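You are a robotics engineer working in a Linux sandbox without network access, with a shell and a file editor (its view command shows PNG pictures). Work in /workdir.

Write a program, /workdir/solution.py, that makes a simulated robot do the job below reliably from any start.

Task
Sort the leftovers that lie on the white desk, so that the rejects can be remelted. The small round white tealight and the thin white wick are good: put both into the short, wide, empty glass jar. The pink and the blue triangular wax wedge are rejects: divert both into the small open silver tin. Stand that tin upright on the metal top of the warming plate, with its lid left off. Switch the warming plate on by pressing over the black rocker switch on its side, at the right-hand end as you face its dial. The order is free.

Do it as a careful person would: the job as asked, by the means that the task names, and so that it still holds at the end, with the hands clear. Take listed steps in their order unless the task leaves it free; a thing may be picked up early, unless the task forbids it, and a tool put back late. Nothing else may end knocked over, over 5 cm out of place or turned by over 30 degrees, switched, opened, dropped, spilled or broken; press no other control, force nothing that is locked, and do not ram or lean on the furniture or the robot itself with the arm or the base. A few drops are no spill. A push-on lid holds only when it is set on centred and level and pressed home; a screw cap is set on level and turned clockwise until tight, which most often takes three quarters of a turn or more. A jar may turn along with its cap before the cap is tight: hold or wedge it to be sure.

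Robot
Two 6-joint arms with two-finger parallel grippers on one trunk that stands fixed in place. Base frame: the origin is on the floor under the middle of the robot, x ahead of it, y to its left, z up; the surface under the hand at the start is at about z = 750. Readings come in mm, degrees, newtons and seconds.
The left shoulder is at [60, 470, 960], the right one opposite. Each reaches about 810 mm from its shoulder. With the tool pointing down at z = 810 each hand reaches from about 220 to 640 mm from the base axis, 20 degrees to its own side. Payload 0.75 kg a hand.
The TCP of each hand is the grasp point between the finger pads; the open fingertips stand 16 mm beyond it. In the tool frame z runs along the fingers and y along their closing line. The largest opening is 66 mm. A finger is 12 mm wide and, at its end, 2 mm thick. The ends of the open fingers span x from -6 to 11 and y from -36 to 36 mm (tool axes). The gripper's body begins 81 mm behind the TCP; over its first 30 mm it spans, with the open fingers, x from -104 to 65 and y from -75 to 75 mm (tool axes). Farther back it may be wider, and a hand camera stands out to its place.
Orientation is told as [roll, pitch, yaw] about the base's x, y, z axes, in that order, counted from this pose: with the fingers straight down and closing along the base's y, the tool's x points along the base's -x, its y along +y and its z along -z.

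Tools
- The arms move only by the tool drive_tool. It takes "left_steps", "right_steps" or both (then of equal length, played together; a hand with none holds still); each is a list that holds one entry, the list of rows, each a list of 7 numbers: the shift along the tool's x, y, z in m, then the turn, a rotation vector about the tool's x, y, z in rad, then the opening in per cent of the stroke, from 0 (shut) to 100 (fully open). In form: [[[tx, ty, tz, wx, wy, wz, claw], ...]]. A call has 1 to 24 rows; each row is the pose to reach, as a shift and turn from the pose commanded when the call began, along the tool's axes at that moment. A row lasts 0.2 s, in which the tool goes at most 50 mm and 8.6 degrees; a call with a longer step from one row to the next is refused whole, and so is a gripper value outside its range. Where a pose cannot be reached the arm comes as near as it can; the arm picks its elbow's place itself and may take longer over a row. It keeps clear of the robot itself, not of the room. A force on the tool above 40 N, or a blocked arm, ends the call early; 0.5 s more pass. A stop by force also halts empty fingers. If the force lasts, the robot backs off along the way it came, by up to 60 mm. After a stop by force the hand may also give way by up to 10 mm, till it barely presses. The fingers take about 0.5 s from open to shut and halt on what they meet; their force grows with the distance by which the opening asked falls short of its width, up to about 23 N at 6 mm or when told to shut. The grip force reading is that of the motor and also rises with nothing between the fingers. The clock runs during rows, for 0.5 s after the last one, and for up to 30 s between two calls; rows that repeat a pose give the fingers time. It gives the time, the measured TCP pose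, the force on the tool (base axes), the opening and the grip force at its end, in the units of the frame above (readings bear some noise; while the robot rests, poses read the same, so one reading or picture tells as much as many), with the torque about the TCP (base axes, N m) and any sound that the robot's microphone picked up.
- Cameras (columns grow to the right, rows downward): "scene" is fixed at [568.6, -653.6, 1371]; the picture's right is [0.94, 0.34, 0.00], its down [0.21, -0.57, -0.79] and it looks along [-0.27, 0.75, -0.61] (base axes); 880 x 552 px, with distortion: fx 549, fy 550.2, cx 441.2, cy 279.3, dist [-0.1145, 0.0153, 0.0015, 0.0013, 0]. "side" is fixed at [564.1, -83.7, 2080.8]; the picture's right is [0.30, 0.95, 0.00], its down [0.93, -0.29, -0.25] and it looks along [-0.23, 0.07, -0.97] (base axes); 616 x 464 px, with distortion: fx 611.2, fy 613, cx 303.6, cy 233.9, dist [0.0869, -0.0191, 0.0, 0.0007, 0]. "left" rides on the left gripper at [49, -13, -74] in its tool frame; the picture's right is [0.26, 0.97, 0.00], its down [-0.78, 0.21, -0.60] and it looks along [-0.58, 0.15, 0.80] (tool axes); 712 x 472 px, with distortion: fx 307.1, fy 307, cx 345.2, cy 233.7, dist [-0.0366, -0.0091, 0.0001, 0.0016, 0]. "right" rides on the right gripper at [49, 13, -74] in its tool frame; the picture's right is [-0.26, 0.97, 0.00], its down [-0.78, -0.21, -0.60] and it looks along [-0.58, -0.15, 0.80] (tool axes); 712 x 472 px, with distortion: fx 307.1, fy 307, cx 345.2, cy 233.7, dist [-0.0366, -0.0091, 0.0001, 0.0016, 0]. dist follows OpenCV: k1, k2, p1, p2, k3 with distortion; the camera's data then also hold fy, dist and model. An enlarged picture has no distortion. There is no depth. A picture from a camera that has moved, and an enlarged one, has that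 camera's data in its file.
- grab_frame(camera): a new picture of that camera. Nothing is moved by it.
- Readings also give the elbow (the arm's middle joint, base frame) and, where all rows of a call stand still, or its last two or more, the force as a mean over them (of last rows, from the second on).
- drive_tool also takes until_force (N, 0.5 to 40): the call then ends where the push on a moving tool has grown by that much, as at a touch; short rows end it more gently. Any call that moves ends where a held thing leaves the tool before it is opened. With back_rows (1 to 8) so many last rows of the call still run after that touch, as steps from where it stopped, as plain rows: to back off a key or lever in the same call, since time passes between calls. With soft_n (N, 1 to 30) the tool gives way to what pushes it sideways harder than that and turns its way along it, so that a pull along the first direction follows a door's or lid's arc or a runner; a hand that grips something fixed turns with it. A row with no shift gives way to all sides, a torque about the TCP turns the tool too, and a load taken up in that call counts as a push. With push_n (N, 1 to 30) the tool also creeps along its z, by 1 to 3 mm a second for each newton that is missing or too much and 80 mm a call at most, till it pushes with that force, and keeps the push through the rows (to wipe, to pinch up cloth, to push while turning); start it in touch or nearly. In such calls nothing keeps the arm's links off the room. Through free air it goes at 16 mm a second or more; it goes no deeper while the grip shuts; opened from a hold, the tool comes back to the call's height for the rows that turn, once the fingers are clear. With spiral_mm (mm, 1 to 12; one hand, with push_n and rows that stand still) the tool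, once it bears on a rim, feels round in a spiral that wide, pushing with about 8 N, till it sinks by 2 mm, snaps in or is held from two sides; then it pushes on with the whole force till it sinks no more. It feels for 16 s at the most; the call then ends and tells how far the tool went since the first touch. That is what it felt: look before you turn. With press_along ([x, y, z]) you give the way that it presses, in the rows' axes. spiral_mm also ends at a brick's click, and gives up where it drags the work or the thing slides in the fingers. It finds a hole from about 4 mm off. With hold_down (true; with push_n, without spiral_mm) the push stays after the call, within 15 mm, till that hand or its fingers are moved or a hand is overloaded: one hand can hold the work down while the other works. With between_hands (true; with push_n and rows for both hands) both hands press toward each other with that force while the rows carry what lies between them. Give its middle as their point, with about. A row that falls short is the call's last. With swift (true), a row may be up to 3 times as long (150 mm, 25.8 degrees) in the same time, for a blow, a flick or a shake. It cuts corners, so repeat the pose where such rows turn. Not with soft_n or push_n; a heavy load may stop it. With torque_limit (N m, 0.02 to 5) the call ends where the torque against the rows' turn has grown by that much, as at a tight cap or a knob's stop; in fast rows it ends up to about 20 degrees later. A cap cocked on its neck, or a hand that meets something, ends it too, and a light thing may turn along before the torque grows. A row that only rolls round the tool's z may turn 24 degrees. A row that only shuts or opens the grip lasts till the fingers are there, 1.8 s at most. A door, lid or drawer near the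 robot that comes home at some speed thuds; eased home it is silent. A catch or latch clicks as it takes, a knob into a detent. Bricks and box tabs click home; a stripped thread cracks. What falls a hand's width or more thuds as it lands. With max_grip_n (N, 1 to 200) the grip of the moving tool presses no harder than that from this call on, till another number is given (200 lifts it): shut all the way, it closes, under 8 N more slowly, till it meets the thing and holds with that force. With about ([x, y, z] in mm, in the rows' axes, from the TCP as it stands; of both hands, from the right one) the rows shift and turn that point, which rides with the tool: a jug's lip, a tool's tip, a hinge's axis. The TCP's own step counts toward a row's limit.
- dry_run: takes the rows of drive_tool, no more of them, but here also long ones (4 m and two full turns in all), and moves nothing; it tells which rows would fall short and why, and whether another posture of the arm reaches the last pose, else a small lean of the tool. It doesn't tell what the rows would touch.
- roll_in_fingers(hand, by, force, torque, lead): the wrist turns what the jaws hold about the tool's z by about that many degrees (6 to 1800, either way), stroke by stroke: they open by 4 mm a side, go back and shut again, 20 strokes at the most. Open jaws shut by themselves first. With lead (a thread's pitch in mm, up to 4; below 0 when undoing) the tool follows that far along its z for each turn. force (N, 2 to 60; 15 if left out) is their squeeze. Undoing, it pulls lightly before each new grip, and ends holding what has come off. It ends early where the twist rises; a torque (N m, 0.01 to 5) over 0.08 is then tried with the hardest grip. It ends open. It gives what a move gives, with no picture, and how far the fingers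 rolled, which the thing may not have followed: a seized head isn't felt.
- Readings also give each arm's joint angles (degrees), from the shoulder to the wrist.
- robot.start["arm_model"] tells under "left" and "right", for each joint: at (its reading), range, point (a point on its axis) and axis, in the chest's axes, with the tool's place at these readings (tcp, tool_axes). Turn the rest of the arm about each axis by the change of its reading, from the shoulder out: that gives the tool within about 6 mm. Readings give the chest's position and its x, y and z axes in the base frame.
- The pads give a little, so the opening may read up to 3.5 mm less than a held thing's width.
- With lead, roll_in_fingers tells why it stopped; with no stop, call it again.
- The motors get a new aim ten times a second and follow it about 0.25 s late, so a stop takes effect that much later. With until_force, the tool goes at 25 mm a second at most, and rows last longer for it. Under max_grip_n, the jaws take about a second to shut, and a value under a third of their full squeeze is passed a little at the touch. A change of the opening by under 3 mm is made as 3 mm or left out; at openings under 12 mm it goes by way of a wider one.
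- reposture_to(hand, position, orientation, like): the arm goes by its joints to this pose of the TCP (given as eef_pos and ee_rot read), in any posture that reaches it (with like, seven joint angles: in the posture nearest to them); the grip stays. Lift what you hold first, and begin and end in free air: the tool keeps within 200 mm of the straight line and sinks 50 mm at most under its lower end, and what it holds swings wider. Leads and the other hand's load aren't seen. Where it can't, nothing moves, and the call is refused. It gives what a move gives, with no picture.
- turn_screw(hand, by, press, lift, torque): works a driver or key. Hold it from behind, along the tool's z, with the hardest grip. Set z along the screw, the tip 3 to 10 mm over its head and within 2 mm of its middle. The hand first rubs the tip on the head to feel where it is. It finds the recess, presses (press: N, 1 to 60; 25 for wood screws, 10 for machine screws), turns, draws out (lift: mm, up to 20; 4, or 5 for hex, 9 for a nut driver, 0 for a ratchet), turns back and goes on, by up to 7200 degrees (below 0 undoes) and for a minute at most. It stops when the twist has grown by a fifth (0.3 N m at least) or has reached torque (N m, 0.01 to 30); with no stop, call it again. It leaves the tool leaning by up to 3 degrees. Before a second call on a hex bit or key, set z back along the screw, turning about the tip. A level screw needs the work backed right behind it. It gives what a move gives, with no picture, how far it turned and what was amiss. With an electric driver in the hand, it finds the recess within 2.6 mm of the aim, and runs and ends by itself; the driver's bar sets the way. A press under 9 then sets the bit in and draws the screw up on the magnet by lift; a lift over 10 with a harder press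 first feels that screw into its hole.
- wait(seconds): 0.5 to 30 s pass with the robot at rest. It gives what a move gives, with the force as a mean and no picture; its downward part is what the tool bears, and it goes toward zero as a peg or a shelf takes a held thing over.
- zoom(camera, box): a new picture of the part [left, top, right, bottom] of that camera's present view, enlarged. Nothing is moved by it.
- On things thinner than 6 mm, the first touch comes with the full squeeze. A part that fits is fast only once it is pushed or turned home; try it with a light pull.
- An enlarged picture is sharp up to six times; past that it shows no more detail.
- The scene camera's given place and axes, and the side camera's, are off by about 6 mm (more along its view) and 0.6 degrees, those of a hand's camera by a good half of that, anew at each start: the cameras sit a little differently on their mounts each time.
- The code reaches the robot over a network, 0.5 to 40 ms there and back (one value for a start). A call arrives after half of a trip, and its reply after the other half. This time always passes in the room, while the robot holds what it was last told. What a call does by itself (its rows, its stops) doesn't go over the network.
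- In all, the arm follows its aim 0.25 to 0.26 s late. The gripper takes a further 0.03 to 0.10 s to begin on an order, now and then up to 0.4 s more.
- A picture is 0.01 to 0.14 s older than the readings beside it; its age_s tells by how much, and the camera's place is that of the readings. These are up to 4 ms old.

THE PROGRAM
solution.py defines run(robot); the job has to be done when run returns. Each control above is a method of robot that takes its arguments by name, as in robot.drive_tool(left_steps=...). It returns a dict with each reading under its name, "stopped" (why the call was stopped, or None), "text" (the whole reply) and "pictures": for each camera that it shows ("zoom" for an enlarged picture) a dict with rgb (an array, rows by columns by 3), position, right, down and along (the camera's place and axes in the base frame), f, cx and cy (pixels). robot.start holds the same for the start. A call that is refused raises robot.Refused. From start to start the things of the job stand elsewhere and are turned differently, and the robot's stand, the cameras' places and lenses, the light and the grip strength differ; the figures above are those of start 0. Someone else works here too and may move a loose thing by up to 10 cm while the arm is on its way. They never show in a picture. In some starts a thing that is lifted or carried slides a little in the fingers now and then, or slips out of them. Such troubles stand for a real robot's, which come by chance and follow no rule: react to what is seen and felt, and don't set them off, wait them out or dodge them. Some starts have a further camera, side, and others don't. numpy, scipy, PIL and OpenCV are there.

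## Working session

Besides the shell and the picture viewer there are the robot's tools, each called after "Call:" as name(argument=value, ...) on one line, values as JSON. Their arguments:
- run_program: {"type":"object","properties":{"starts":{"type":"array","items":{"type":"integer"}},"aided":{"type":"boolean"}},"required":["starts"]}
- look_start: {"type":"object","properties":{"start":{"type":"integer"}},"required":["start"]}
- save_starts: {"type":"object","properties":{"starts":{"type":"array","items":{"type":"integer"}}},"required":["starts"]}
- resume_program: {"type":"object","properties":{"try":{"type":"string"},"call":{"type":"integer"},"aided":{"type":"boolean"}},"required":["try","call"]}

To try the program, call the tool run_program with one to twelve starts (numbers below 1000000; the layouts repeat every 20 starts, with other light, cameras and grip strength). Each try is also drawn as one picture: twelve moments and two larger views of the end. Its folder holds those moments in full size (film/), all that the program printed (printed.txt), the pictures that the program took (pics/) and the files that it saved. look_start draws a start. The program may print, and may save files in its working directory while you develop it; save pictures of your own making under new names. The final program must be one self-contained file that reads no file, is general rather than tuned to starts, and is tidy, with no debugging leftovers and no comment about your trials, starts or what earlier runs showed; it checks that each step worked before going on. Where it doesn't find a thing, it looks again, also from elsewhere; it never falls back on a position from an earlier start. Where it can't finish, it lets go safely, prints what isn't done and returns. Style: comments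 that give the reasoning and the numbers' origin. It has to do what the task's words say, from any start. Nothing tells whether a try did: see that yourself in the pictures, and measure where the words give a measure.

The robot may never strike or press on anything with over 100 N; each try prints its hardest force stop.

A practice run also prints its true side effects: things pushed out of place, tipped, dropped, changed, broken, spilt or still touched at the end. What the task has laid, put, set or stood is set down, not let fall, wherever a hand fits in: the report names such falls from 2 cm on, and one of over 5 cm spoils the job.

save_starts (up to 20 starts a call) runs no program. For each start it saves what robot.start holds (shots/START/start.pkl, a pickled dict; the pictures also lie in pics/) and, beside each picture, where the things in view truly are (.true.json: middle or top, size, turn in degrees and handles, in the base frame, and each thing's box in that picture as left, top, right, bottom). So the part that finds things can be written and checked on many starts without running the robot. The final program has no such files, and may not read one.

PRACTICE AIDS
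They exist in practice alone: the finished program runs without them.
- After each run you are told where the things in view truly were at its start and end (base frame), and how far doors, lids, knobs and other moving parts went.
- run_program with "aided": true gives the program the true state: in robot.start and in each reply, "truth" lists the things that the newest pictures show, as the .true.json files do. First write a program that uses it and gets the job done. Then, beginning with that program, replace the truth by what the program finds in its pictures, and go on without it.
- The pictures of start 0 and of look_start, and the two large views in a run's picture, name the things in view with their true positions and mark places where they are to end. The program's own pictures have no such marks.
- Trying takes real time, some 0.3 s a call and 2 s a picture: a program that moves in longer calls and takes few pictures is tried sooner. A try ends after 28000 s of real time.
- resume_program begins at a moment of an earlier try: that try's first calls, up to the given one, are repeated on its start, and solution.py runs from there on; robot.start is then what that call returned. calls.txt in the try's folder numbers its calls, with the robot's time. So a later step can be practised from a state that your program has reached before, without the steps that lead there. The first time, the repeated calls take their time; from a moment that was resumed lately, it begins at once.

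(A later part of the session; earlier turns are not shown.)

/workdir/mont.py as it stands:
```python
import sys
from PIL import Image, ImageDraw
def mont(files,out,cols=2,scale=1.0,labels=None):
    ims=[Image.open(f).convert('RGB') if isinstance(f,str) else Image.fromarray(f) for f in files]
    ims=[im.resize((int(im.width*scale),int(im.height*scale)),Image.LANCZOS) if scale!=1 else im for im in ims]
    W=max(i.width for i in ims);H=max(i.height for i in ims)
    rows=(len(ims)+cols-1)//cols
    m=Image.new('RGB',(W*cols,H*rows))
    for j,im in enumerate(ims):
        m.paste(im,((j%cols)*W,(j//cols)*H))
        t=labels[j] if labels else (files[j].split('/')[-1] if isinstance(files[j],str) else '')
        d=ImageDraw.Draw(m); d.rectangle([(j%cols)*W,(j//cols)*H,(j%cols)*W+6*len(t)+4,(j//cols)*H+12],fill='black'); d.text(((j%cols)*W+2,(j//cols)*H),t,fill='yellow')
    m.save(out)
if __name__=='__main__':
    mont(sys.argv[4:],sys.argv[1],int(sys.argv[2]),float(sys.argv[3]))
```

Call:
run_program(starts=[6000,6021,6042,6063,6084,6105,6126,6147,6168,6189,6210,6231])

```text
start 6000: the program ran to its end; ended at 333 s after 204 calls; force stops 0; side effects: none; picture: runs/035_start6000/film.png
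truly, at the start (base frame, mm): tealight middle [469.0, -263.0, 758.0], turned 18.0 degrees; empty candle jar middle [261.0, -263.0, 794.0], turned -127.0 degrees; waxed wick middle [369.0, -97.0, 758.0], turned 71.0 degrees; wax wedge middle [228.0, 14.0, 753.0], turned 103.0 degrees; candle tin middle [311.0, 115.0, 775.0], turned 10.0 degrees; wax wedge middle [397.0, 288.0, 753.0], turned 59.0 degrees; warming plate top [537.0, 159.0, 862.0], turned -82.0 degrees; warming plate switch middle [568.0, 6.0, 806.0], turned to -0.0 degrees (shut 0.0, open 24.0); warming plate dial middle [452.0, 125.0, 795.0], turned to 0.0 degrees (shut 0.0, open 210.0); warming plate middle [541.0, 151.0, 806.0], turned -82.0 degrees; candle tin lid middle [550.0, -320.0, 755.0], turned -90.0 degrees; waxy wick holder middle [680.0, -150.0, 754.0], turned -90.0 degrees; heat gun middle [500.0, 452.0, 774.0], turned -103.0 degrees; front box flap middle [771.0, -19.0, 974.0], turned to 181.1 degrees (shut 0.0, open 200.0)
truly, at the end (base frame, mm): tealight middle [258.0, -266.0, 765.0], turned 36.0 degrees; empty candle jar middle [261.0, -263.0, 794.0], turned -127.0 degrees; waxed wick middle [257.0, -267.0, 806.0], turned -135.0 degrees; wax wedge middle [533.0, 167.0, 869.0], turned -6.0 degrees; candle tin middle [539.0, 160.0, 887.0], turned 132.0 degrees; wax wedge middle [531.0, 159.0, 875.0], turned 131.0 degrees; warming plate top [537.0, 159.0, 862.0], turned -82.0 degrees; warming plate switch middle [568.0, 6.0, 806.0], turned to 24.0 degrees (shut 0.0, open 24.0); heat gun switch middle [508.0, 491.0, 803.0], turned to -0.0 degrees (shut 0.0, open 24.0); heat gun middle [500.0, 452.0, 774.0], turned -103.0 degrees; heat gun cord middle [548.0, 701.0, 947.0];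 wax wedge middle [261.0, 720.0, 753.0], turned 50.0 degrees; candle tin lid middle [550.0, -320.0, 755.0], turned -90.0 degrees; wax wedge middle [214.0, 726.0, 753.0], turned -75.0 degrees; wax wedge middle [303.0, 755.0, 753.0], turned -80.0 degrees; wax wedge middle [243.0, 760.0, 753.0], turned 110.0 degrees
truly, parts that move: warming plate switch turns from 0 (shut) to 24 (open) degrees: -0 at the start, -0 to 24 on the way, 24 at the end; warming plate dial turns from 0 (shut) to 210 (open) degrees: 0 at the start, 0 to 0 on the way, 0 at the end; front box flap turns from 0 (shut) to 200 (open) degrees: 181.1 at the start, 181.1 to 181.1 on the way, 181.1 at the end; heat gun switch turns from 0 (shut) to 24 (open) degrees: -0 at the start, -0 to -0 on the way, -0 at the end; tare key slides from 0 (shut) to 2 (open) mm: -0 at the start, -0 to -0 on the way, -0 at the end; left box flap turns from 0 (shut) to 200 (open) degrees: 158.1 at the start, 158.1 to 158.1 on the way, 158.1 at the end
All done.

start 6021: the program ran to its end; ended at 375 s after 238 calls; force stops 0; side effects: none; picture: runs/035_start6021/film.png
truly, at the start (base frame, mm): tealight middle [570.0, -72.0, 758.0], turned 163.0 degrees; empty candle jar middle [277.0, -270.0, 794.0], turned -78.0 degrees; waxed wick middle [253.0, -117.0, 758.0], turned -4.0 degrees; wax wedge middle [264.0, -2.0, 753.0], turned -171.0 degrees; candle tin middle [332.0, 112.0, 775.0], turned 127.0 degrees; wax wedge middle [294.0, 203.0, 753.0], turned -79.0 degrees; warming plate top [537.0, 159.0, 862.0], turned -82.0 degrees; warming plate switch middle [568.0, 5.0, 806.0], turned to -0.0 degrees (shut 0.0, open 24.0); warming plate dial middle [452.0, 125.0, 795.0],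 turned to 0.0 degrees (shut 0.0, open 210.0); warming plate middle [541.0, 151.0, 806.0], turned -82.0 degrees; candle tin lid middle [550.0, -320.0, 755.0], turned -90.0 degrees; waxy wick holder middle [680.0, -150.0, 754.0], turned -90.0 degrees; front box flap middle [771.0, -19.0, 974.0], turned to 181.1 degrees (shut 0.0, open 200.0)
truly, at the end (base frame, mm): tealight middle [279.0, -267.0, 765.0], turned 173.0 degrees; empty candle jar middle [277.0, -270.0, 794.0], turned -78.0 degrees; waxed wick middle [265.0, -283.0, 823.0], turned -133.0 degrees; wax wedge middle [533.0, 161.0, 869.0], turned -115.0 degrees; candle tin middle [537.0, 162.0, 887.0], turned 72.0 degrees; wax wedge middle [535.0, 162.0, 875.0], turned -116.0 degrees; warming plate top [537.0, 159.0, 862.0], turned -82.0 degrees; warming plate switch middle [568.0, 5.0, 806.0], turned to 24.0 degrees (shut 0.0, open 24.0); heat gun switch middle [508.0, 490.0, 803.0], turned to -0.0 degrees (shut 0.0, open 24.0); heat gun middle [500.0, 452.0, 774.0], turned -103.0 degrees; heat gun cord middle [548.0, 701.0, 947.0]; candle tin lid middle [550.0, -320.0, 755.0], turned -90.0 degrees; wax wedge middle [261.0, 720.0, 753.0], turned 50.0 degrees; wax wedge middle [214.0, 726.0, 753.0], turned -75.0 degrees; wax wedge middle [303.0, 755.0, 753.0], turned -80.0 degrees; wax wedge middle [243.0, 760.0, 753.0], turned 110.0 degrees
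truly, parts that move: warming plate switch turns from 0 (shut) to 24 (open) degrees: -0 at the start, -0 to 24 on the way, 24 at the end; warming plate dial turns from 0 (shut) to 210 (open) degrees: 0 at the start, 0 to 0 on the way, 0 at the end; front box flap turns from 0 (shut) to 200 (open) degrees: 181.1 at the start, 181.1 to 181.1 on the way, 181.1 at the end; heat gun switch turns from 0 (shut) to 24 (open) degrees: -0 at the start, -0 to -0 on the way, -0 at the end; tare key slides from 0 (shut) to 2 (open) mm: -0 at the start, -0 to -0 on the way, -0 at the end; left box flap turns from 0 (shut) to 200 (open) degrees: 158.1 at the start, 158.1 to 158.1 on the way, 158.1 at the end
All done.

start 6042: the program ran to its end; ended at 361 s after 231 calls; force stops 0; side effects: none; picture: runs/035_start6042/film.png
truly, at the start (base frame, mm): tealight middle [476.0, -278.0, 758.0], turned 103.0 degrees; empty candle jar middle [354.0, -305.0, 794.0], turned 157.0 degrees; waxed wick middle [222.0, -224.0, 758.0], turned -91.0 degrees; wax wedge middle [282.0, 77.0, 753.0], turned -171.0 degrees; candle tin middle [213.0, 27.0, 775.0], turned 167.0 degrees; wax wedge middle [322.0, 157.0, 753.0], turned -133.0 degrees; warming plate top [487.0, 109.0, 862.0], turned -82.0 degrees; warming plate switch middle [518.0, -44.0, 806.0], turned to -0.0 degrees (shut 0.0, open 24.0); warming plate dial middle [402.0, 75.0, 795.0], turned to 0.0 degrees (shut 0.0, open 210.0); warming plate middle [491.0, 101.0, 806.0], turned -82.0 degrees; candle tin lid middle [500.0, -370.0, 755.0], turned -90.0 degrees; front box flap middle [721.0, -69.0, 974.0], turned to 181.1 degrees (shut 0.0, open 200.0); heat gun middle [450.0, 402.0, 774.0],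 turned -103.0 degrees; heat gun switch middle [458.0, 441.0, 803.0], turned to -0.0 degrees (shut 0.0, open 24.0); tissue middle [703.0, -351.0, 755.0], its own corners [[631.0, -342.0, 750.0], [689.0, -422.0, 752.0], [775.0, -362.0, 754.0], [716.0, -279.0, 750.0]], 85% lying open
truly, at the end (base frame, mm): tealight middle [343.0, -313.0, 765.0], turned 106.0 degrees; empty candle jar middle [354.0, -305.0, 794.0], turned 157.0 degrees; waxed wick middle [347.0, -311.0, 806.0], turned 175.0 degrees; wax wedge middle [483.0, 111.0, 869.0], turned 71.0 degrees; candle tin middle [483.0, 109.0, 887.0], turned -120.0 degrees; wax wedge middle [481.0, 110.0, 875.0], turned 57.0 degrees; warming plate top [487.0, 109.0, 862.0], turned -82.0 degrees; warming plate switch middle [518.0, -44.0, 806.0], turned to 24.0 degrees (shut 0.0, open 24.0); heat gun switch middle [458.0, 441.0, 803.0], turned to -0.0 degrees (shut 0.0, open 24.0); heat gun cord middle [498.0, 651.0, 947.0]; heat gun middle [450.0, 402.0, 774.0], turned -103.0 degrees; candle tin lid middle [500.0, -370.0, 755.0], turned -90.0 degrees; wax wedge middle [211.0, 670.0, 753.0], turned 50.0 degrees; wax wedge middle [253.0, 705.0, 753.0], turned -80.0 degrees; wax wedge middle [164.0, 676.0, 753.0], turned -75.0 degrees; wax wedge middle [193.0, 710.0, 753.0], turned 110.0 degrees
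truly, parts that move: warming plate switch turns from 0 (shut) to 24 (open) degrees: -0 at the start, -0 to 24 on the way, 24 at the end; warming plate dial turns from 0 (shut) to 210 (open) degrees: 0 at the start, 0 to 0 on the way, 0 at the end; front box flap turns from 0 (shut) to 200 (open) degrees: 181.1 at the start, 181.1 to 181.1 on the way, 181.1 at the end; heat gun switch turns from 0 (shut) to 24 (open) degrees: -0 at the start, -0 to -0 on the way, -0 at the end; tare key slides from 0 (shut) to 2 (open) mm: -0 at the start, -0 to -0 on the way, -0 at the end; left box flap turns from 0 (shut) to 200 (open) degrees: 158.1 at the start, 158.1 to 158.1 on the way, 158.1 at the end
All done.

start 6063: the program ran to its end; ended at 337 s after 209 calls; force stops 0; side effects: none; picture: runs/035_start6063/film.png
truly, at the start (base frame, mm): tealight middle [540.0, -200.0, 758.0], turned -40.0 degrees; empty candle jar middle [269.0, -332.0, 794.0], turned 47.0 degrees; waxed wick middle [234.0, -66.0, 758.0], turned 61.0 degrees; wax wedge middle [326.0, 93.0, 753.0], turned 176.0 degrees; candle tin middle [242.0, 113.0, 775.0], turned -35.0 degrees; wax wedge middle [215.0, 282.0, 753.0], turned 173.0 degrees; warming plate top [487.0, 159.0, 862.0], turned -82.0 degrees; warming plate switch middle [518.0, 6.0, 806.0], turned to -0.0 degrees (shut 0.0, open 24.0); warming plate dial middle [402.0, 125.0, 795.0], turned to 0.0 degrees (shut 0.0, open 210.0); warming plate middle [491.0, 151.0, 806.0], turned -82.0 degrees; candle tin lid middle [500.0, -320.0, 755.0], turned -90.0 degrees; waxy wick holder middle [630.0, -150.0, 754.0], turned -90.0 degrees; front box flap middle [721.0, -19.0, 974.0], turned to 181.1 degrees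 (shut 0.0, open 200.0); heat gun middle [450.0, 452.0, 774.0], turned -103.0 degrees
truly, at the end (base frame, mm): tealight middle [266.0, -334.0, 765.0], turned -55.0 degrees; empty candle jar middle [269.0, -332.0, 794.0], turned 46.0 degrees; waxed wick middle [264.0, -333.0, 806.0], turned 179.0 degrees; wax wedge middle [494.0, 159.0, 869.0], turned -176.0 degrees; candle tin middle [488.0, 159.0, 887.0], turned 0.0 degrees; wax wedge middle [494.0, 154.0, 875.0], turned -50.0 degrees; warming plate top [487.0, 159.0, 862.0], turned -82.0 degrees; warming plate switch middle [518.0, 6.0, 806.0], turned to 24.0 degrees (shut 0.0, open 24.0); heat gun switch middle [458.0, 491.0, 803.0], turned to -0.0 degrees (shut 0.0, open 24.0); heat gun middle [450.0, 452.0, 774.0], turned -103.0 degrees; heat gun cord middle [498.0, 701.0, 947.0]; candle tin lid middle [500.0, -320.0, 755.0], turned -90.0 degrees; wax wedge middle [211.0, 720.0, 753.0], turned 50.0 degrees; wax wedge middle [253.0, 755.0, 753.0], turned -80.0 degrees; wax wedge middle [164.0, 726.0, 753.0], turned -75.0 degrees; warming plate middle [491.0, 151.0, 806.0], turned -82.0 degrees
truly, parts that move: warming plate switch turns from 0 (shut) to 24 (open) degrees: -0 at the start, -0 to 24 on the way, 24 at the end; warming plate dial turns from 0 (shut) to 210 (open) degrees: 0 at the start, 0 to 0 on the way, 0 at the end; front box flap turns from 0 (shut) to 200 (open) degrees: 181.1 at the start, 181.1 to 181.1 on the way, 181.1 at the end; heat gun switch turns from 0 (shut) to 24 (open) degrees: -0 at the start, -0 to -0 on the way, -0 at the end; tare key slides from 0 (shut) to 2 (open) mm: -0 at the start, -0 to -0 on the way, -0 at the end; left box flap turns from 0 (shut) to 200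 (open) degrees: 158.1 at the start, 158.1 to 158.1 on the way, 158.1 at the end
All done.

start 6084: the program ran to its end; ended at 366 s after 234 calls; force stops 0; side effects: none; picture: runs/035_start6084/film.png
truly, at the start (base frame, mm): tealight middle [433.0, -256.0, 758.0], turned -115.0 degrees; empty candle jar middle [308.0, -186.0, 794.0], turned -109.0 degrees; waxed wick middle [227.0, -106.0, 758.0], turned -100.0 degrees; wax wedge middle [303.0, -2.0, 753.0], turned 157.0 degrees; candle tin middle [348.0, 121.0, 775.0], turned -26.0 degrees; wax wedge middle [343.0, 218.0, 753.0], turned 26.0 degrees; warming plate top [537.0, 159.0, 862.0], turned -82.0 degrees; warming plate switch middle [568.0, 5.0, 806.0], turned to -0.0 degrees (shut 0.0, open 24.0); warming plate dial middle [452.0, 125.0, 795.0], turned to 0.0 degrees (shut 0.0, open 210.0); warming plate middle [541.0, 151.0, 806.0], turned -82.0 degrees; candle tin lid middle [550.0, -320.0, 755.0], turned -90.0 degrees; waxy wick holder middle [680.0, -150.0, 754.0], turned -90.0 degrees; heat gun middle [500.0, 452.0, 774.0], turned -103.0 degrees; front box flap middle [771.0, -19.0, 974.0], turned to 181.1 degrees (shut 0.0, open 200.0)
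truly, at the end (base frame, mm): tealight middle [306.0, -188.0, 765.0], turned -100.0 degrees; empty candle jar middle [308.0, -186.0, 794.0], turned -109.0 degrees; waxed wick middle [305.0, -189.0, 805.0], turned -177.0 degrees; wax wedge middle [536.0, 158.0, 869.0], turned 140.0 degrees; candle tin middle [536.0, 159.0, 887.0], turned -6.0 degrees; wax wedge middle [528.0, 155.0, 875.0], turned 86.0 degrees; warming plate top [537.0, 159.0, 862.0], turned -82.0 degrees; warming plate switch middle [568.0, 5.0, 806.0], turned to 24.0 degrees (shut 0.0, open 24.0); heat gun switch middle [508.0, 490.0, 803.0], turned to -0.0 degrees (shut 0.0, open 24.0); heat gun middle [500.0, 452.0, 774.0], turned -103.0 degrees; heat gun cord middle [548.0, 701.0, 947.0]; candle tin lid middle [550.0, -320.0, 755.0], turned -90.0 degrees; warming plate dial middle [452.0, 125.0, 795.0], turned to 0.0 degrees (shut 0.0, open 210.0)
truly, parts that move: warming plate switch turns from 0 (shut) to 24 (open) degrees: -0 at the start, -0 to 24 on the way, 24 at the end; warming plate dial turns from 0 (shut) to 210 (open) degrees: 0 at the start, 0 to 0 on the way, 0 at the end; front box flap turns from 0 (shut) to 200 (open) degrees: 181.1 at the start, 181.1 to 181.1 on the way, 181.1 at the end; heat gun switch turns from 0 (shut) to 24 (open) degrees: -0 at the start, -0 to -0 on the way, -0 at the end; tare key slides from 0 (shut) to 2 (open) mm: -0 at the start, -0 to -0 on the way, -0 at the end; left box flap turns from 0 (shut) to 200 (open) degrees: 158.1 at the start, 158.1 to 158.1 on the way, 158.1 at the end
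All done.

start 6105: the program ran to its end; ended at 326 s after 198 calls; force stops 0; side effects: none; picture: runs/035_start6105/film.png
truly, at the start (base frame, mm): tealight middle [501.0, -178.0, 758.0], turned 108.0 degrees; empty candle jar middle [288.0, -158.0, 794.0], turned -159.0 degrees; waxed wick middle [436.0, -91.0, 758.0], turned -18.0 degrees; wax wedge middle [338.0, -11.0, 753.0], turned -96.0 degrees; candle tin middle [271.0, 120.0, 775.0], turned 120.0 degrees; wax wedge middle [290.0, 223.0, 753.0], turned -167.0 degrees; warming plate top [537.0, 159.0, 862.0], turned -82.0 degrees; warming plate switch middle [568.0, 5.0, 806.0], turned to -0.0 degrees (shut 0.0, open 24.0); warming plate dial middle [452.0, 125.0, 795.0], turned to 0.0 degrees (shut 0.0, open 210.0); warming plate middle [541.0, 151.0, 806.0], turned -82.0 degrees; heat gun middle [500.0, 452.0, 774.0], turned -103.0 degrees; heat gun switch middle [508.0, 490.0, 803.0], turned to -0.0 degrees (shut 0.0, open 24.0); candle tin lid middle [550.0, -320.0, 755.0], turned -90.0 degrees
truly, at the end (base frame, mm): tealight middle [287.0, -162.0, 765.0], turned 138.0 degrees; empty candle jar middle [288.0, -158.0, 794.0], turned -159.0 degrees; waxed wick middle [285.0, -159.0, 806.0], turned 178.0 degrees; wax wedge middle [534.0, 160.0, 869.0], turned -118.0 degrees; candle tin middle [535.0, 160.0, 887.0], turned -117.0 degrees; wax wedge middle [534.0, 157.0, 875.0], turned -119.0 degrees; warming plate top [537.0, 159.0, 862.0], turned -82.0 degrees; warming plate switch middle [568.0, 5.0, 806.0], turned to 24.0 degrees (shut 0.0, open 24.0); heat gun switch middle [508.0, 490.0, 803.0], turned to -0.0 degrees (shut 0.0, open 24.0); heat gun middle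 [500.0, 452.0, 774.0], turned -103.0 degrees; heat gun cord middle [548.0, 701.0, 947.0]; wax wedge middle [261.0, 720.0, 753.0], turned 50.0 degrees; candle tin lid middle [550.0, -320.0, 755.0], turned -90.0 degrees; wax wedge middle [214.0, 726.0, 753.0], turned -75.0 degrees; wax wedge middle [303.0, 755.0, 753.0], turned -80.0 degrees; wax wedge middle [243.0, 760.0, 753.0], turned 110.0 degrees
truly, parts that move: warming plate switch turns from 0 (shut) to 24 (open) degrees: -0 at the start, -0 to 24 on the way, 24 at the end; warming plate dial turns from 0 (shut) to 210 (open) degrees: 0 at the start, 0 to 0 on the way, 0 at the end; heat gun switch turns from 0 (shut) to 24 (open) degrees: -0 at the start, -0 to -0 on the way, -0 at the end; front box flap turns from 0 (shut) to 200 (open) degrees: 181.1 at the start, 181.1 to 181.1 on the way, 181.1 at the end; tare key slides from 0 (shut) to 2 (open) mm: -0 at the start, -0 to -0 on the way, -0 at the end; left box flap turns from 0 (shut) to 200 (open) degrees: 158.1 at the start, 158.1 to 158.1 on the way, 158.1 at the end
All done.

start 6126: the program ran to its end; ended at 318 s after 195 calls; force stops 0; side effects: none; picture: runs/035_start6126/film.png
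truly, at the start (base frame, mm): tealight middle [457.0, -180.0, 758.0], turned -84.0 degrees; empty candle jar middle [303.0, -279.0, 794.0], turned -133.0 degrees; waxed wick middle [277.0, -127.0, 758.0], turned -13.0 degrees; wax wedge middle [354.0, -71.0, 753.0], turned 170.0 degrees; candle tin middle [264.0, -37.0, 775.0], turned 72.0 degrees; wax wedge middle [219.0, 76.0, 753.0], turned 139.0 degrees; warming plate top [537.0, 109.0, 862.0], turned -82.0 degrees; warming plate switch middle [568.0, -44.0, 806.0], turned to -0.0 degrees (shut 0.0, open 24.0); warming plate dial middle [452.0, 75.0, 795.0], turned to 0.0 degrees (shut 0.0, open 210.0); warming plate middle [541.0, 101.0, 806.0], turned -82.0 degrees; front box flap middle [771.0, -69.0, 974.0], turned to 181.1 degrees (shut 0.0, open 200.0)
truly, at the end (base frame, mm): tealight middle [300.0, -280.0, 765.0], turned -85.0 degrees; empty candle jar middle [303.0, -279.0, 794.0], turned -132.0 degrees; waxed wick middle [298.0, -278.0, 806.0], turned 179.0 degrees; wax wedge middle [537.0, 109.0, 869.0], turned -94.0 degrees; candle tin middle [536.0, 110.0, 887.0], turned 99.0 degrees; wax wedge middle [544.0, 111.0, 875.0], turned -119.0 degrees; warming plate top [537.0, 109.0, 862.0], turned -82.0 degrees; warming plate switch middle [568.0, -44.0, 806.0], turned to 24.0 degrees (shut 0.0, open 24.0); heat gun switch middle [508.0, 441.0, 803.0], turned to -0.0 degrees (shut 0.0, open 24.0); heat gun cord middle [548.0, 651.0, 947.0]; heat gun middle [500.0, 402.0, 774.0], turned -103.0 degrees; wax wedge middle [261.0, 670.0, 753.0], turned 50.0 degrees; candle tin lid middle [550.0, -370.0, 755.0], turned -90.0 degrees; wax wedge middle [303.0, 705.0, 753.0], turned -80.0 degrees;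 wax wedge middle [214.0, 676.0, 753.0], turned -75.0 degrees; wax wedge middle [243.0, 710.0, 753.0], turned 110.0 degrees
truly, parts that move: warming plate switch turns from 0 (shut) to 24 (open) degrees: -0 at the start, -0 to 24 on the way, 24 at the end; warming plate dial turns from 0 (shut) to 210 (open) degrees: 0 at the start, 0 to 0 on the way, 0 at the end; front box flap turns from 0 (shut) to 200 (open) degrees: 181.1 at the start, 181.1 to 181.1 on the way, 181.1 at the end; heat gun switch turns from 0 (shut) to 24 (open) degrees: -0 at the start, -0 to -0 on the way, -0 at the end; tare key slides from 0 (shut) to 2 (open) mm: -0 at the start, -0 to -0 on the way, -0 at the end; left box flap turns from 0 (shut) to 200 (open) degrees: 158.1 at the start, 158.1 to 158.1 on the way, 158.1 at the end
All done.

start 6147: the program ran to its end; ended at 381 s after 240 calls; force stops 0; side effects: none; picture: runs/035_start6147/film.png
truly, at the start (base frame, mm): tealight middle [467.0, -137.0, 758.0], turned -57.0 degrees; empty candle jar middle [223.0, -192.0, 794.0], turned -90.0 degrees; waxed wick middle [278.0, -126.0, 757.0], turned 79.0 degrees; wax wedge middle [267.0, -13.0, 753.0], turned 173.0 degrees; candle tin middle [306.0, 86.0, 775.0], turned 176.0 degrees; wax wedge middle [350.0, 329.0, 753.0], turned -52.0 degrees; warming plate top [537.0, 159.0, 862.0], turned -82.0 degrees; warming plate switch middle [568.0, 5.0, 806.0], turned to -0.0 degrees (shut 0.0, open 24.0); warming plate dial middle [452.0, 125.0, 795.0], turned to 0.0 degrees (shut 0.0, open 210.0); warming plate middle [541.0, 151.0, 806.0], turned -82.0 degrees
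truly, at the end (base frame, mm): tealight middle [223.0, -201.0, 765.0], turned -71.0 degrees; empty candle jar middle [223.0, -194.0, 794.0], turned -89.0 degrees; waxed wick middle [219.0, -199.0, 806.0], turned -123.0 degrees; wax wedge middle [536.0, 163.0, 869.0], turned 59.0 degrees; candle tin middle [535.0, 162.0, 887.0], turned 114.0 degrees; wax wedge middle [535.0, 165.0, 875.0], turned 59.0 degrees; warming plate top [537.0, 159.0, 862.0], turned -82.0 degrees; warming plate switch middle [568.0, 5.0, 806.0], turned to 24.0 degrees (shut 0.0, open 24.0); heat gun switch middle [508.0, 490.0, 803.0], turned to -0.0 degrees (shut 0.0, open 24.0); heat gun middle [500.0, 452.0, 774.0], turned -103.0 degrees; heat gun cord middle [548.0, 701.0, 947.0]; wax wedge middle [261.0, 720.0, 753.0], turned 50.0 degrees; candle tin lid middle [550.0, -320.0, 755.0], turned -90.0 degrees; wax wedge middle [214.0, 726.0, 753.0], turned -75.0 degrees; wax wedge middle [303.0, 755.0, 753.0], turned -80.0 degrees; wax wedge middle [243.0, 760.0, 753.0], turned 110.0 degrees
truly, parts that move: warming plate switch turns from 0 (shut) to 24 (open) degrees: -0 at the start, -0 to 24 on the way, 24 at the end; warming plate dial turns from 0 (shut) to 210 (open) degrees: 0 at the start, 0 to 0 on the way, 0 at the end; heat gun switch turns from 0 (shut) to 24 (open) degrees: -0 at the start, -0 to -0 on the way, -0 at the end; front box flap turns from 0 (shut) to 200 (open) degrees: 181.1 at the start, 181.1 to 181.1 on the way, 181.1 at the end; tare key slides from 0 (shut) to 2 (open) mm: -0 at the start, -0 to -0 on the way, -0 at the end; left box flap turns from 0 (shut) to 200 (open) degrees: 158.1 at the start, 158.1 to 158.1 on the way, 158.1 at the end
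All done.

start 6168: the program ran to its end; ended at 318 s after 199 calls; force stops 0; side effects: none; picture: runs/035_start6168/film.png
truly, at the start (base frame, mm): tealight middle [515.0, -130.0, 758.0], turned 29.0 degrees; empty candle jar middle [355.0, -364.0, 794.0], turned -40.0 degrees; waxed wick middle [423.0, -143.0, 758.0], turned 17.0 degrees; wax wedge middle [221.0, -54.0, 753.0], turned -108.0 degrees; candle tin middle [261.0, 43.0, 775.0], turned -22.0 degrees; wax wedge middle [255.0, 176.0, 753.0], turned -57.0 degrees; warming plate top [537.0, 109.0, 862.0], turned -82.0 degrees; warming plate switch middle [568.0, -45.0, 806.0], turned to -0.0 degrees (shut 0.0, open 24.0); warming plate dial middle [452.0, 75.0, 795.0], turned to 0.0 degrees (shut 0.0, open 210.0); warming plate middle [541.0, 101.0, 806.0], turned -82.0 degrees; candle tin lid middle [550.0, -370.0, 755.0], turned -90.0 degrees
truly, at the end (base frame, mm): tealight middle [356.0, -365.0, 765.0], turned -1.0 degrees; empty candle jar middle [355.0, -365.0, 794.0], turned -40.0 degrees; waxed wick middle [343.0, -371.0, 821.0], turned -151.0 degrees; wax wedge middle [534.0, 105.0, 869.0], turned -173.0 degrees; candle tin middle [537.0, 110.0, 887.0], turned 35.0 degrees; wax wedge middle [536.0, 112.0, 875.0], turned -18.0 degrees; warming plate top [537.0, 109.0, 862.0], turned -82.0 degrees; warming plate switch middle [568.0, -45.0, 806.0], turned to 24.0 degrees (shut 0.0, open 24.0); heat gun switch middle [508.0, 440.0, 803.0], turned to -0.0 degrees (shut 0.0, open 24.0); heat gun cord middle [548.0, 651.0, 947.0]; heat gun middle [500.0, 402.0, 774.0], turned -103.0 degrees; wax wedge middle [261.0, 670.0, 753.0], turned 50.0 degrees; candle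 tin lid middle [550.0, -370.0, 755.0], turned -90.0 degrees; wax wedge middle [303.0, 705.0, 753.0], turned -80.0 degrees; wax wedge middle [214.0, 676.0, 753.0], turned -75.0 degrees; wax wedge middle [243.0, 710.0, 753.0], turned 110.0 degrees
truly, parts that move: warming plate switch turns from 0 (shut) to 24 (open) degrees: -0 at the start, -0 to 24 on the way, 24 at the end; warming plate dial turns from 0 (shut) to 210 (open) degrees: 0 at the start, 0 to 0 on the way, 0 at the end; heat gun switch turns from 0 (shut) to 24 (open) degrees: -0 at the start, -0 to -0 on the way, -0 at the end; front box flap turns from 0 (shut) to 200 (open) degrees: 181.1 at the start, 181.1 to 181.1 on the way, 181.1 at the end; tare key slides from 0 (shut) to 2 (open) mm: -0 at the start, -0 to -0 on the way, -0 at the end; left box flap turns from 0 (shut) to 200 (open) degrees: 158.1 at the start, 158.1 to 158.1 on the way, 158.1 at the end
All done.

start 6189: the program ran to its end; ended at 326 s after 201 calls; force stops 0; side effects: none; picture: runs/035_start6189/film.png
truly, at the start (base frame, mm): tealight middle [447.0, -151.0, 758.0], turned 101.0 degrees; empty candle jar middle [355.0, -305.0, 794.0], turned -117.0 degrees; waxed wick middle [234.0, -85.0, 758.0], turned 87.0 degrees; wax wedge middle [316.0, -33.0, 753.0], turned 126.0 degrees; candle tin middle [239.0, 56.0, 775.0], turned -107.0 degrees; wax wedge middle [299.0, 189.0, 753.0], turned 30.0 degrees; warming plate top [487.0, 159.0, 862.0], turned -82.0 degrees; warming plate switch middle [518.0, 6.0, 806.0], turned to -0.0 degrees (shut 0.0, open 24.0); warming plate dial middle [402.0, 125.0, 795.0], turned to 0.0 degrees (shut 0.0, open 210.0); warming plate middle [491.0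, 151.0, 806.0], turned -82.0 degrees; candle tin lid middle [500.0, -320.0, 755.0], turned -90.0 degrees; waxy wick holder middle [630.0, -150.0, 754.0], turned -90.0 degrees; front box flap middle [721.0, -19.0, 974.0], turned to 181.1 degrees (shut 0.0, open 200.0); tissue middle [703.0, -301.0, 755.0], its own corners [[631.0, -292.0, 750.0], [689.0, -372.0, 752.0], [775.0, -312.0, 754.0], [716.0, -229.0, 750.0]], 85% lying open; heat gun middle [450.0, 452.0, 774.0], turned -103.0 degrees; used tissue middle [778.0, -21.0, 959.0], its own corners [[759.0, -17.0, 985.0], [765.0, -37.0, 979.0], [812.0, -55.0, 943.0], [779.0, 25.0, 954.0]], 90% lying open
truly, at the end (base frame, mm): tealight middle [352.0, -307.0, 765.0], turned 86.0 degrees; empty candle jar middle [355.0, -305.0, 794.0], turned -117.0 degrees; waxed wick middle [350.0, -305.0, 805.0], turned -155.0 degrees; wax wedge middle [489.0, 162.0, 869.0], turned 62.0 degrees; candle tin middle [488.0, 161.0, 887.0], turned -75.0 degrees; wax wedge middle [487.0, 162.0, 875.0], turned -178.0 degrees; warming plate top [487.0, 159.0, 862.0], turned -82.0 degrees; warming plate switch middle [518.0, 6.0, 806.0], turned to 24.0 degrees (shut 0.0, open 24.0); heat gun switch middle [458.0, 491.0, 803.0], turned to -0.0 degrees (shut 0.0, open 24.0); heat gun middle [450.0, 452.0, 774.0], turned -103.0 degrees; heat gun cord middle [498.0, 701.0, 947.0]; candle tin lid middle [500.0, -320.0, 755.0], turned -90.0 degrees; wax wedge middle [211.0, 720.0, 753.0], turned 50.0 degrees; wax wedge middle [253.0, 755.0, 753.0], turned -80.0 degrees; wax wedge middle [164.0, 726.0, 753.0], turned -75.0 degrees; warming plate middle [491.0, 151.0, 806.0], turned -82.0 degrees
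truly, parts that move: warming plate switch turns from 0 (shut) to 24 (open) degrees: -0 at the start, -0 to 24 on the way, 24 at the end; warming plate dial turns from 0 (shut) to 210 (open) degrees: 0 at the start, 0 to 0 on the way, 0 at the end; front box flap turns from 0 (shut) to 200 (open) degrees: 181.1 at the start, 181.1 to 181.1 on the way, 181.1 at the end; heat gun switch turns from 0 (shut) to 24 (open) degrees: -0 at the start, -0 to -0 on the way, -0 at the end; tare key slides from 0 (shut) to 2 (open) mm: -0 at the start, -0 to -0 on the way, -0 at the end; left box flap turns from 0 (shut) to 200 (open) degrees: 158.1 at the start, 158.1 to 158.1 on the way, 158.1 at the end
All done.

start 6210: the program ran to its end; ended at 404 s after 261 calls; force stops 0; side effects: none; picture: runs/035_start6210/film.png
truly, at the start (base frame, mm): tealight middle [471.0, -302.0, 758.0], turned 128.0 degrees; empty candle jar middle [306.0, -314.0, 794.0], turned -98.0 degrees; waxed wick middle [361.0, 29.0, 758.0], turned 180.0 degrees; wax wedge middle [248.0, 84.0, 753.0], turned -152.0 degrees; candle tin middle [372.0, 94.0, 775.0], turned -107.0 degrees; wax wedge middle [379.0, 183.0, 753.0], turned -90.0 degrees; warming plate top [537.0, 159.0, 862.0], turned -82.0 degrees; warming plate switch middle [568.0, 6.0, 806.0], turned to -0.0 degrees (shut 0.0, open 24.0); warming plate dial middle [452.0, 125.0, 795.0], turned to 0.0 degrees (shut 0.0, open 210.0); warming plate middle [541.0, 151.0, 806.0], turned -82.0 degrees
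truly, at the end (base frame, mm): tealight middle [305.0, -315.0, 765.0], turned 143.0 degrees; empty candle jar middle [306.0, -314.0, 794.0], turned -98.0 degrees; waxed wick middle [295.0, -322.0, 821.0], turned -149.0 degrees; wax wedge middle [538.0, 161.0, 869.0], turned 149.0 degrees; candle tin middle [537.0, 161.0, 887.0], turned -98.0 degrees; wax wedge middle [533.0, 157.0, 875.0], turned 81.0 degrees; warming plate top [537.0, 159.0, 862.0], turned -82.0 degrees; warming plate switch middle [568.0, 6.0, 806.0], turned to 24.0 degrees (shut 0.0, open 24.0); heat gun switch middle [508.0, 491.0, 803.0], turned to -0.0 degrees (shut 0.0, open 24.0); heat gun middle [500.0, 452.0, 774.0], turned -103.0 degrees; heat gun cord middle [548.0, 701.0, 947.0]; candle tin lid middle [550.0, -320.0, 755.0], turned -90.0 degrees; wax wedge middle [261.0, 720.0, 753.0], turned 50.0 degrees; wax wedge middle [214.0, 726.0, 753.0], turned -75.0 degrees; wax wedge middle [303.0, 755.0, 753.0], turned -80.0 degrees; wax wedge middle [243.0, 760.0, 753.0], turned 110.0 degrees
truly, parts that move: warming plate switch turns from 0 (shut) to 24 (open) degrees: -0 at the start, -0 to 24 on the way, 24 at the end; warming plate dial turns from 0 (shut) to 210 (open) degrees: 0 at the start, 0 to 0 on the way, 0 at the end; heat gun switch turns from 0 (shut) to 24 (open) degrees: -0 at the start, -0 to -0 on the way, -0 at the end; front box flap turns from 0 (shut) to 200 (open) degrees: 181.1 at the start, 181.1 to 181.1 on the way, 181.1 at the end; tare key slides from 0 (shut) to 2 (open) mm: -0 at the start, -0 to -0 on the way, -0 at the end; left box flap turns from 0 (shut) to 200 (open) degrees: 158.1 at the start, 158.1 to 158.1 on the way, 158.1 at the end
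pink wedge: the left arm stopped: stopped in row 6 (left hand): the held thing left the tool; the commanded pose is now the measured one
All done.

start 6231: the program ran to its end; ended at 332 s after 204 calls; force stops 0; side effects: none; picture: runs/035_start6231/film.png
truly, at the start (base frame, mm): tealight middle [573.0, -78.0, 758.0], turned 127.0 degrees; empty candle jar middle [270.0, -110.0, 794.0], turned -173.0 degrees; waxed wick middle [395.0, -79.0, 758.0], turned 175.0 degrees; wax wedge middle [396.0, 123.0, 753.0], turned 152.0 degrees; candle tin middle [238.0, 154.0, 775.0], turned -60.0 degrees; wax wedge middle [266.0, 344.0, 753.0], turned 99.0 degrees; warming plate top [537.0, 209.0, 862.0], turned -82.0 degrees; warming plate switch middle [568.0, 55.0, 806.0], turned to -0.0 degrees (shut 0.0, open 24.0); warming plate dial middle [452.0, 175.0, 795.0], turned to 0.0 degrees (shut 0.0, open 210.0); warming plate middle [541.0, 201.0, 806.0], turned -82.0 degrees; heat gun middle [500.0, 502.0, 774.0], turned -103.0 degrees; heat gun switch middle [508.0, 540.0, 803.0], turned to -0.0 degrees (shut 0.0, open 24.0)
truly, at the end (base frame, mm): tealight middle [275.0, -103.0, 765.0], turned 158.0 degrees; empty candle jar middle [270.0, -110.0, 794.0], turned -173.0 degrees; waxed wick middle [272.0, -113.0, 805.0], turned -44.0 degrees; wax wedge middle [539.0, 208.0, 869.0], turned -166.0 degrees; candle tin middle [539.0, 207.0, 887.0], turned -15.0 degrees; wax wedge middle [537.0, 208.0, 875.0], turned 165.0 degrees; warming plate top [537.0, 209.0, 862.0], turned -82.0 degrees; warming plate switch middle [568.0, 55.0, 806.0], turned to 24.0 degrees (shut 0.0, open 24.0); heat gun switch middle [508.0, 540.0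, 803.0], turned to -0.0 degrees (shut 0.0, open 24.0); heat gun middle [500.0, 502.0, 774.0], turned -103.0 degrees; heat gun cord middle [549.0, 751.0, 947.0]; warming plate dial middle [452.0, 175.0, 795.0], turned to 0.0 degrees (shut 0.0, open 210.0); warming plate middle [541.0, 201.0, 806.0], turned -82.0 degrees; candle tin lid middle [550.0, -270.0, 755.0], turned -90.0 degrees; wax wedge middle [261.0, 770.0, 753.0], turned 50.0 degrees; wax wedge middle [214.0, 776.0, 753.0], turned -75.0 degrees
truly, parts that move: warming plate switch turns from 0 (shut) to 24 (open) degrees: -0 at the start, -0 to 24 on the way, 24 at the end; warming plate dial turns from 0 (shut) to 210 (open) degrees: 0 at the start, 0 to 0 on the way, 0 at the end; heat gun switch turns from 0 (shut) to 24 (open) degrees: -0 at the start, -0 to -0 on the way, -0 at the end; fan rotor turns from 0 (shut) to 360 (open) degrees: 0 at the start, 0 to 0 on the way, 0 at the end; front box flap turns from 0 (shut) to 200 (open) degrees: 181.1 at the start, 181.1 to 181.1 on the way, 181.1 at the end; tare key slides from 0 (shut) to 2 (open) mm: -0 at the start, -0 to -0 on the way, -0 at the end; left box flap turns from 0 (shut) to 200 (open) degrees: 158.1 at the start, 158.1 to 158.1 on the way, 158.1 at the end
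All done.
```

```bash
cd /workdir && cmp solution.py sol_v3.py && echo same; for d in runs/035_start6021 runs/035_start6042 runs/035_start6084 runs/035_start6147 runs/035_start6210 runs/031_start5202 runs/029_start444 runs/029_start707; do echo $d $(wc -l < $d/calls.txt) surveys at: $(awk '{if($4=="zoom"){n++; if(n==4) printf "%s(%ss) ", $1, $2} else n=0}' $d/calls.txt); done; python - <<'E'
import glob
from PIL import Image
from mont import mont
import numpy as np
fs=[sorted(glob.glob(d+'/film/*.png'))[-1] for d in sorted(glob.glob('runs/035_start*'))]
ims=[]
for f in fs:
    im=Image.open(f).convert('RGB');w,h=im.size
    ims.append(np.array(im.crop((int(.22*w),int(.3*h),int(.9*w),int(.95*h))).resize((320,192),Image.LANCZOS)))
mont(ims,'/tmp/m1.png',4,1.0,[f.split('/')[1] for f in fs])
E
```

```text
same
runs/035_start6021 238 surveys at: 40(56.0s) 73(109.3s)
runs/035_start6042 231 surveys at: 33(45.5s)
runs/035_start6084 234 surveys at: 35(52.9s) 92(145.2s)
runs/035_start6147 240 surveys at: 35(52.4s) 90(142.6s)
runs/035_start6210 261 surveys at: 35(50.2s) 141(217.2s)
runs/031_start5202 237 surveys at: 38(52.9s)
runs/029_start444 244 surveys at: 40(60.0s) 95(151.3s)
runs/029_start707 228 surveys at: 35(51.9s) 68(105.1s)
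```

View /tmp/m1.png

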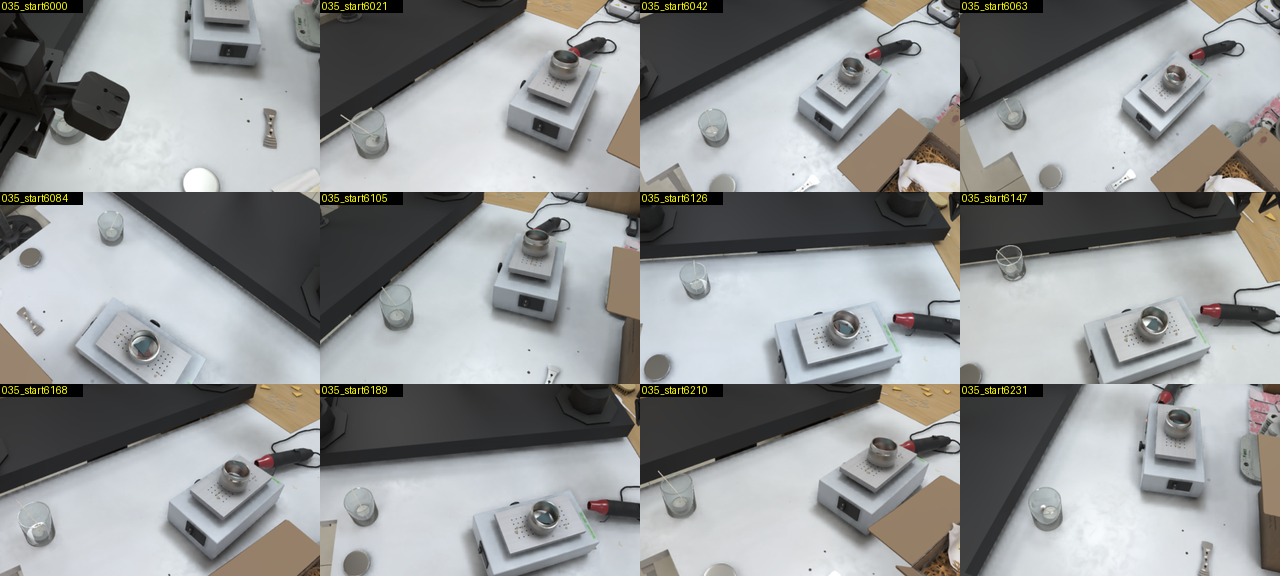

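```bash
cd /workdir && python - <<'E'
import glob,re
from mont import mont
fs=[]
for r in ('6021','6084','6147'):
    P=sorted(glob.glob(f'runs/035_start{r}/pics/*.png'))
    k=[p.split('_')[-1][:-4] for p in P]
    starts=[i for i in range(1,len(k)-4) if k[i:i+4]==['zoom']*4 and k[i-1]!='zoom']
    i=starts[-1]
    j=i
    while k[j]=='zoom': j+=1
    fs+=[P[i-2],P[i-1],P[j+8]]
mont(fs,'/tmp/m1.png',3,0.42,[f.split('/')[1][9:]+' '+f.split('/')[-1] for f in fs])
E
```

```text
(no output)
```

View /tmp/m1.png

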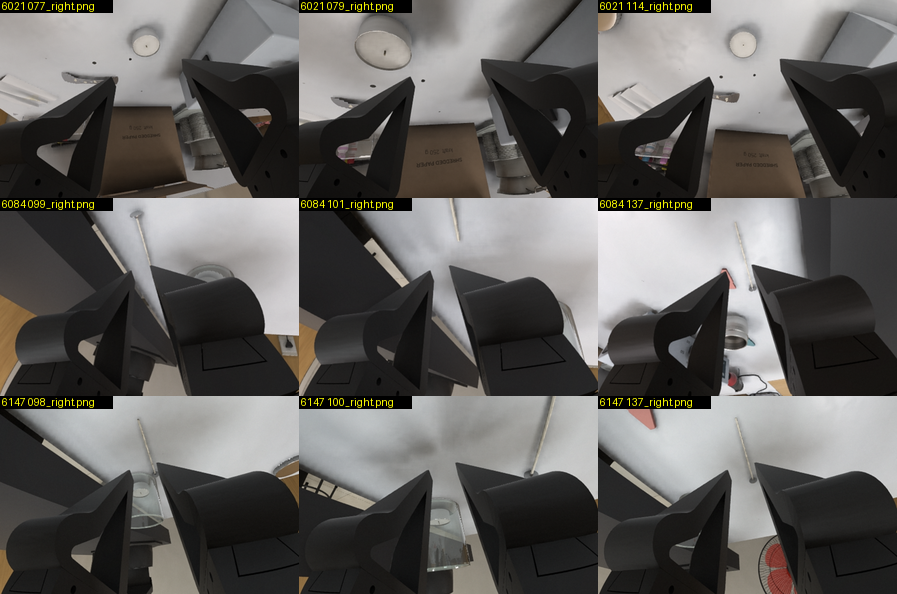

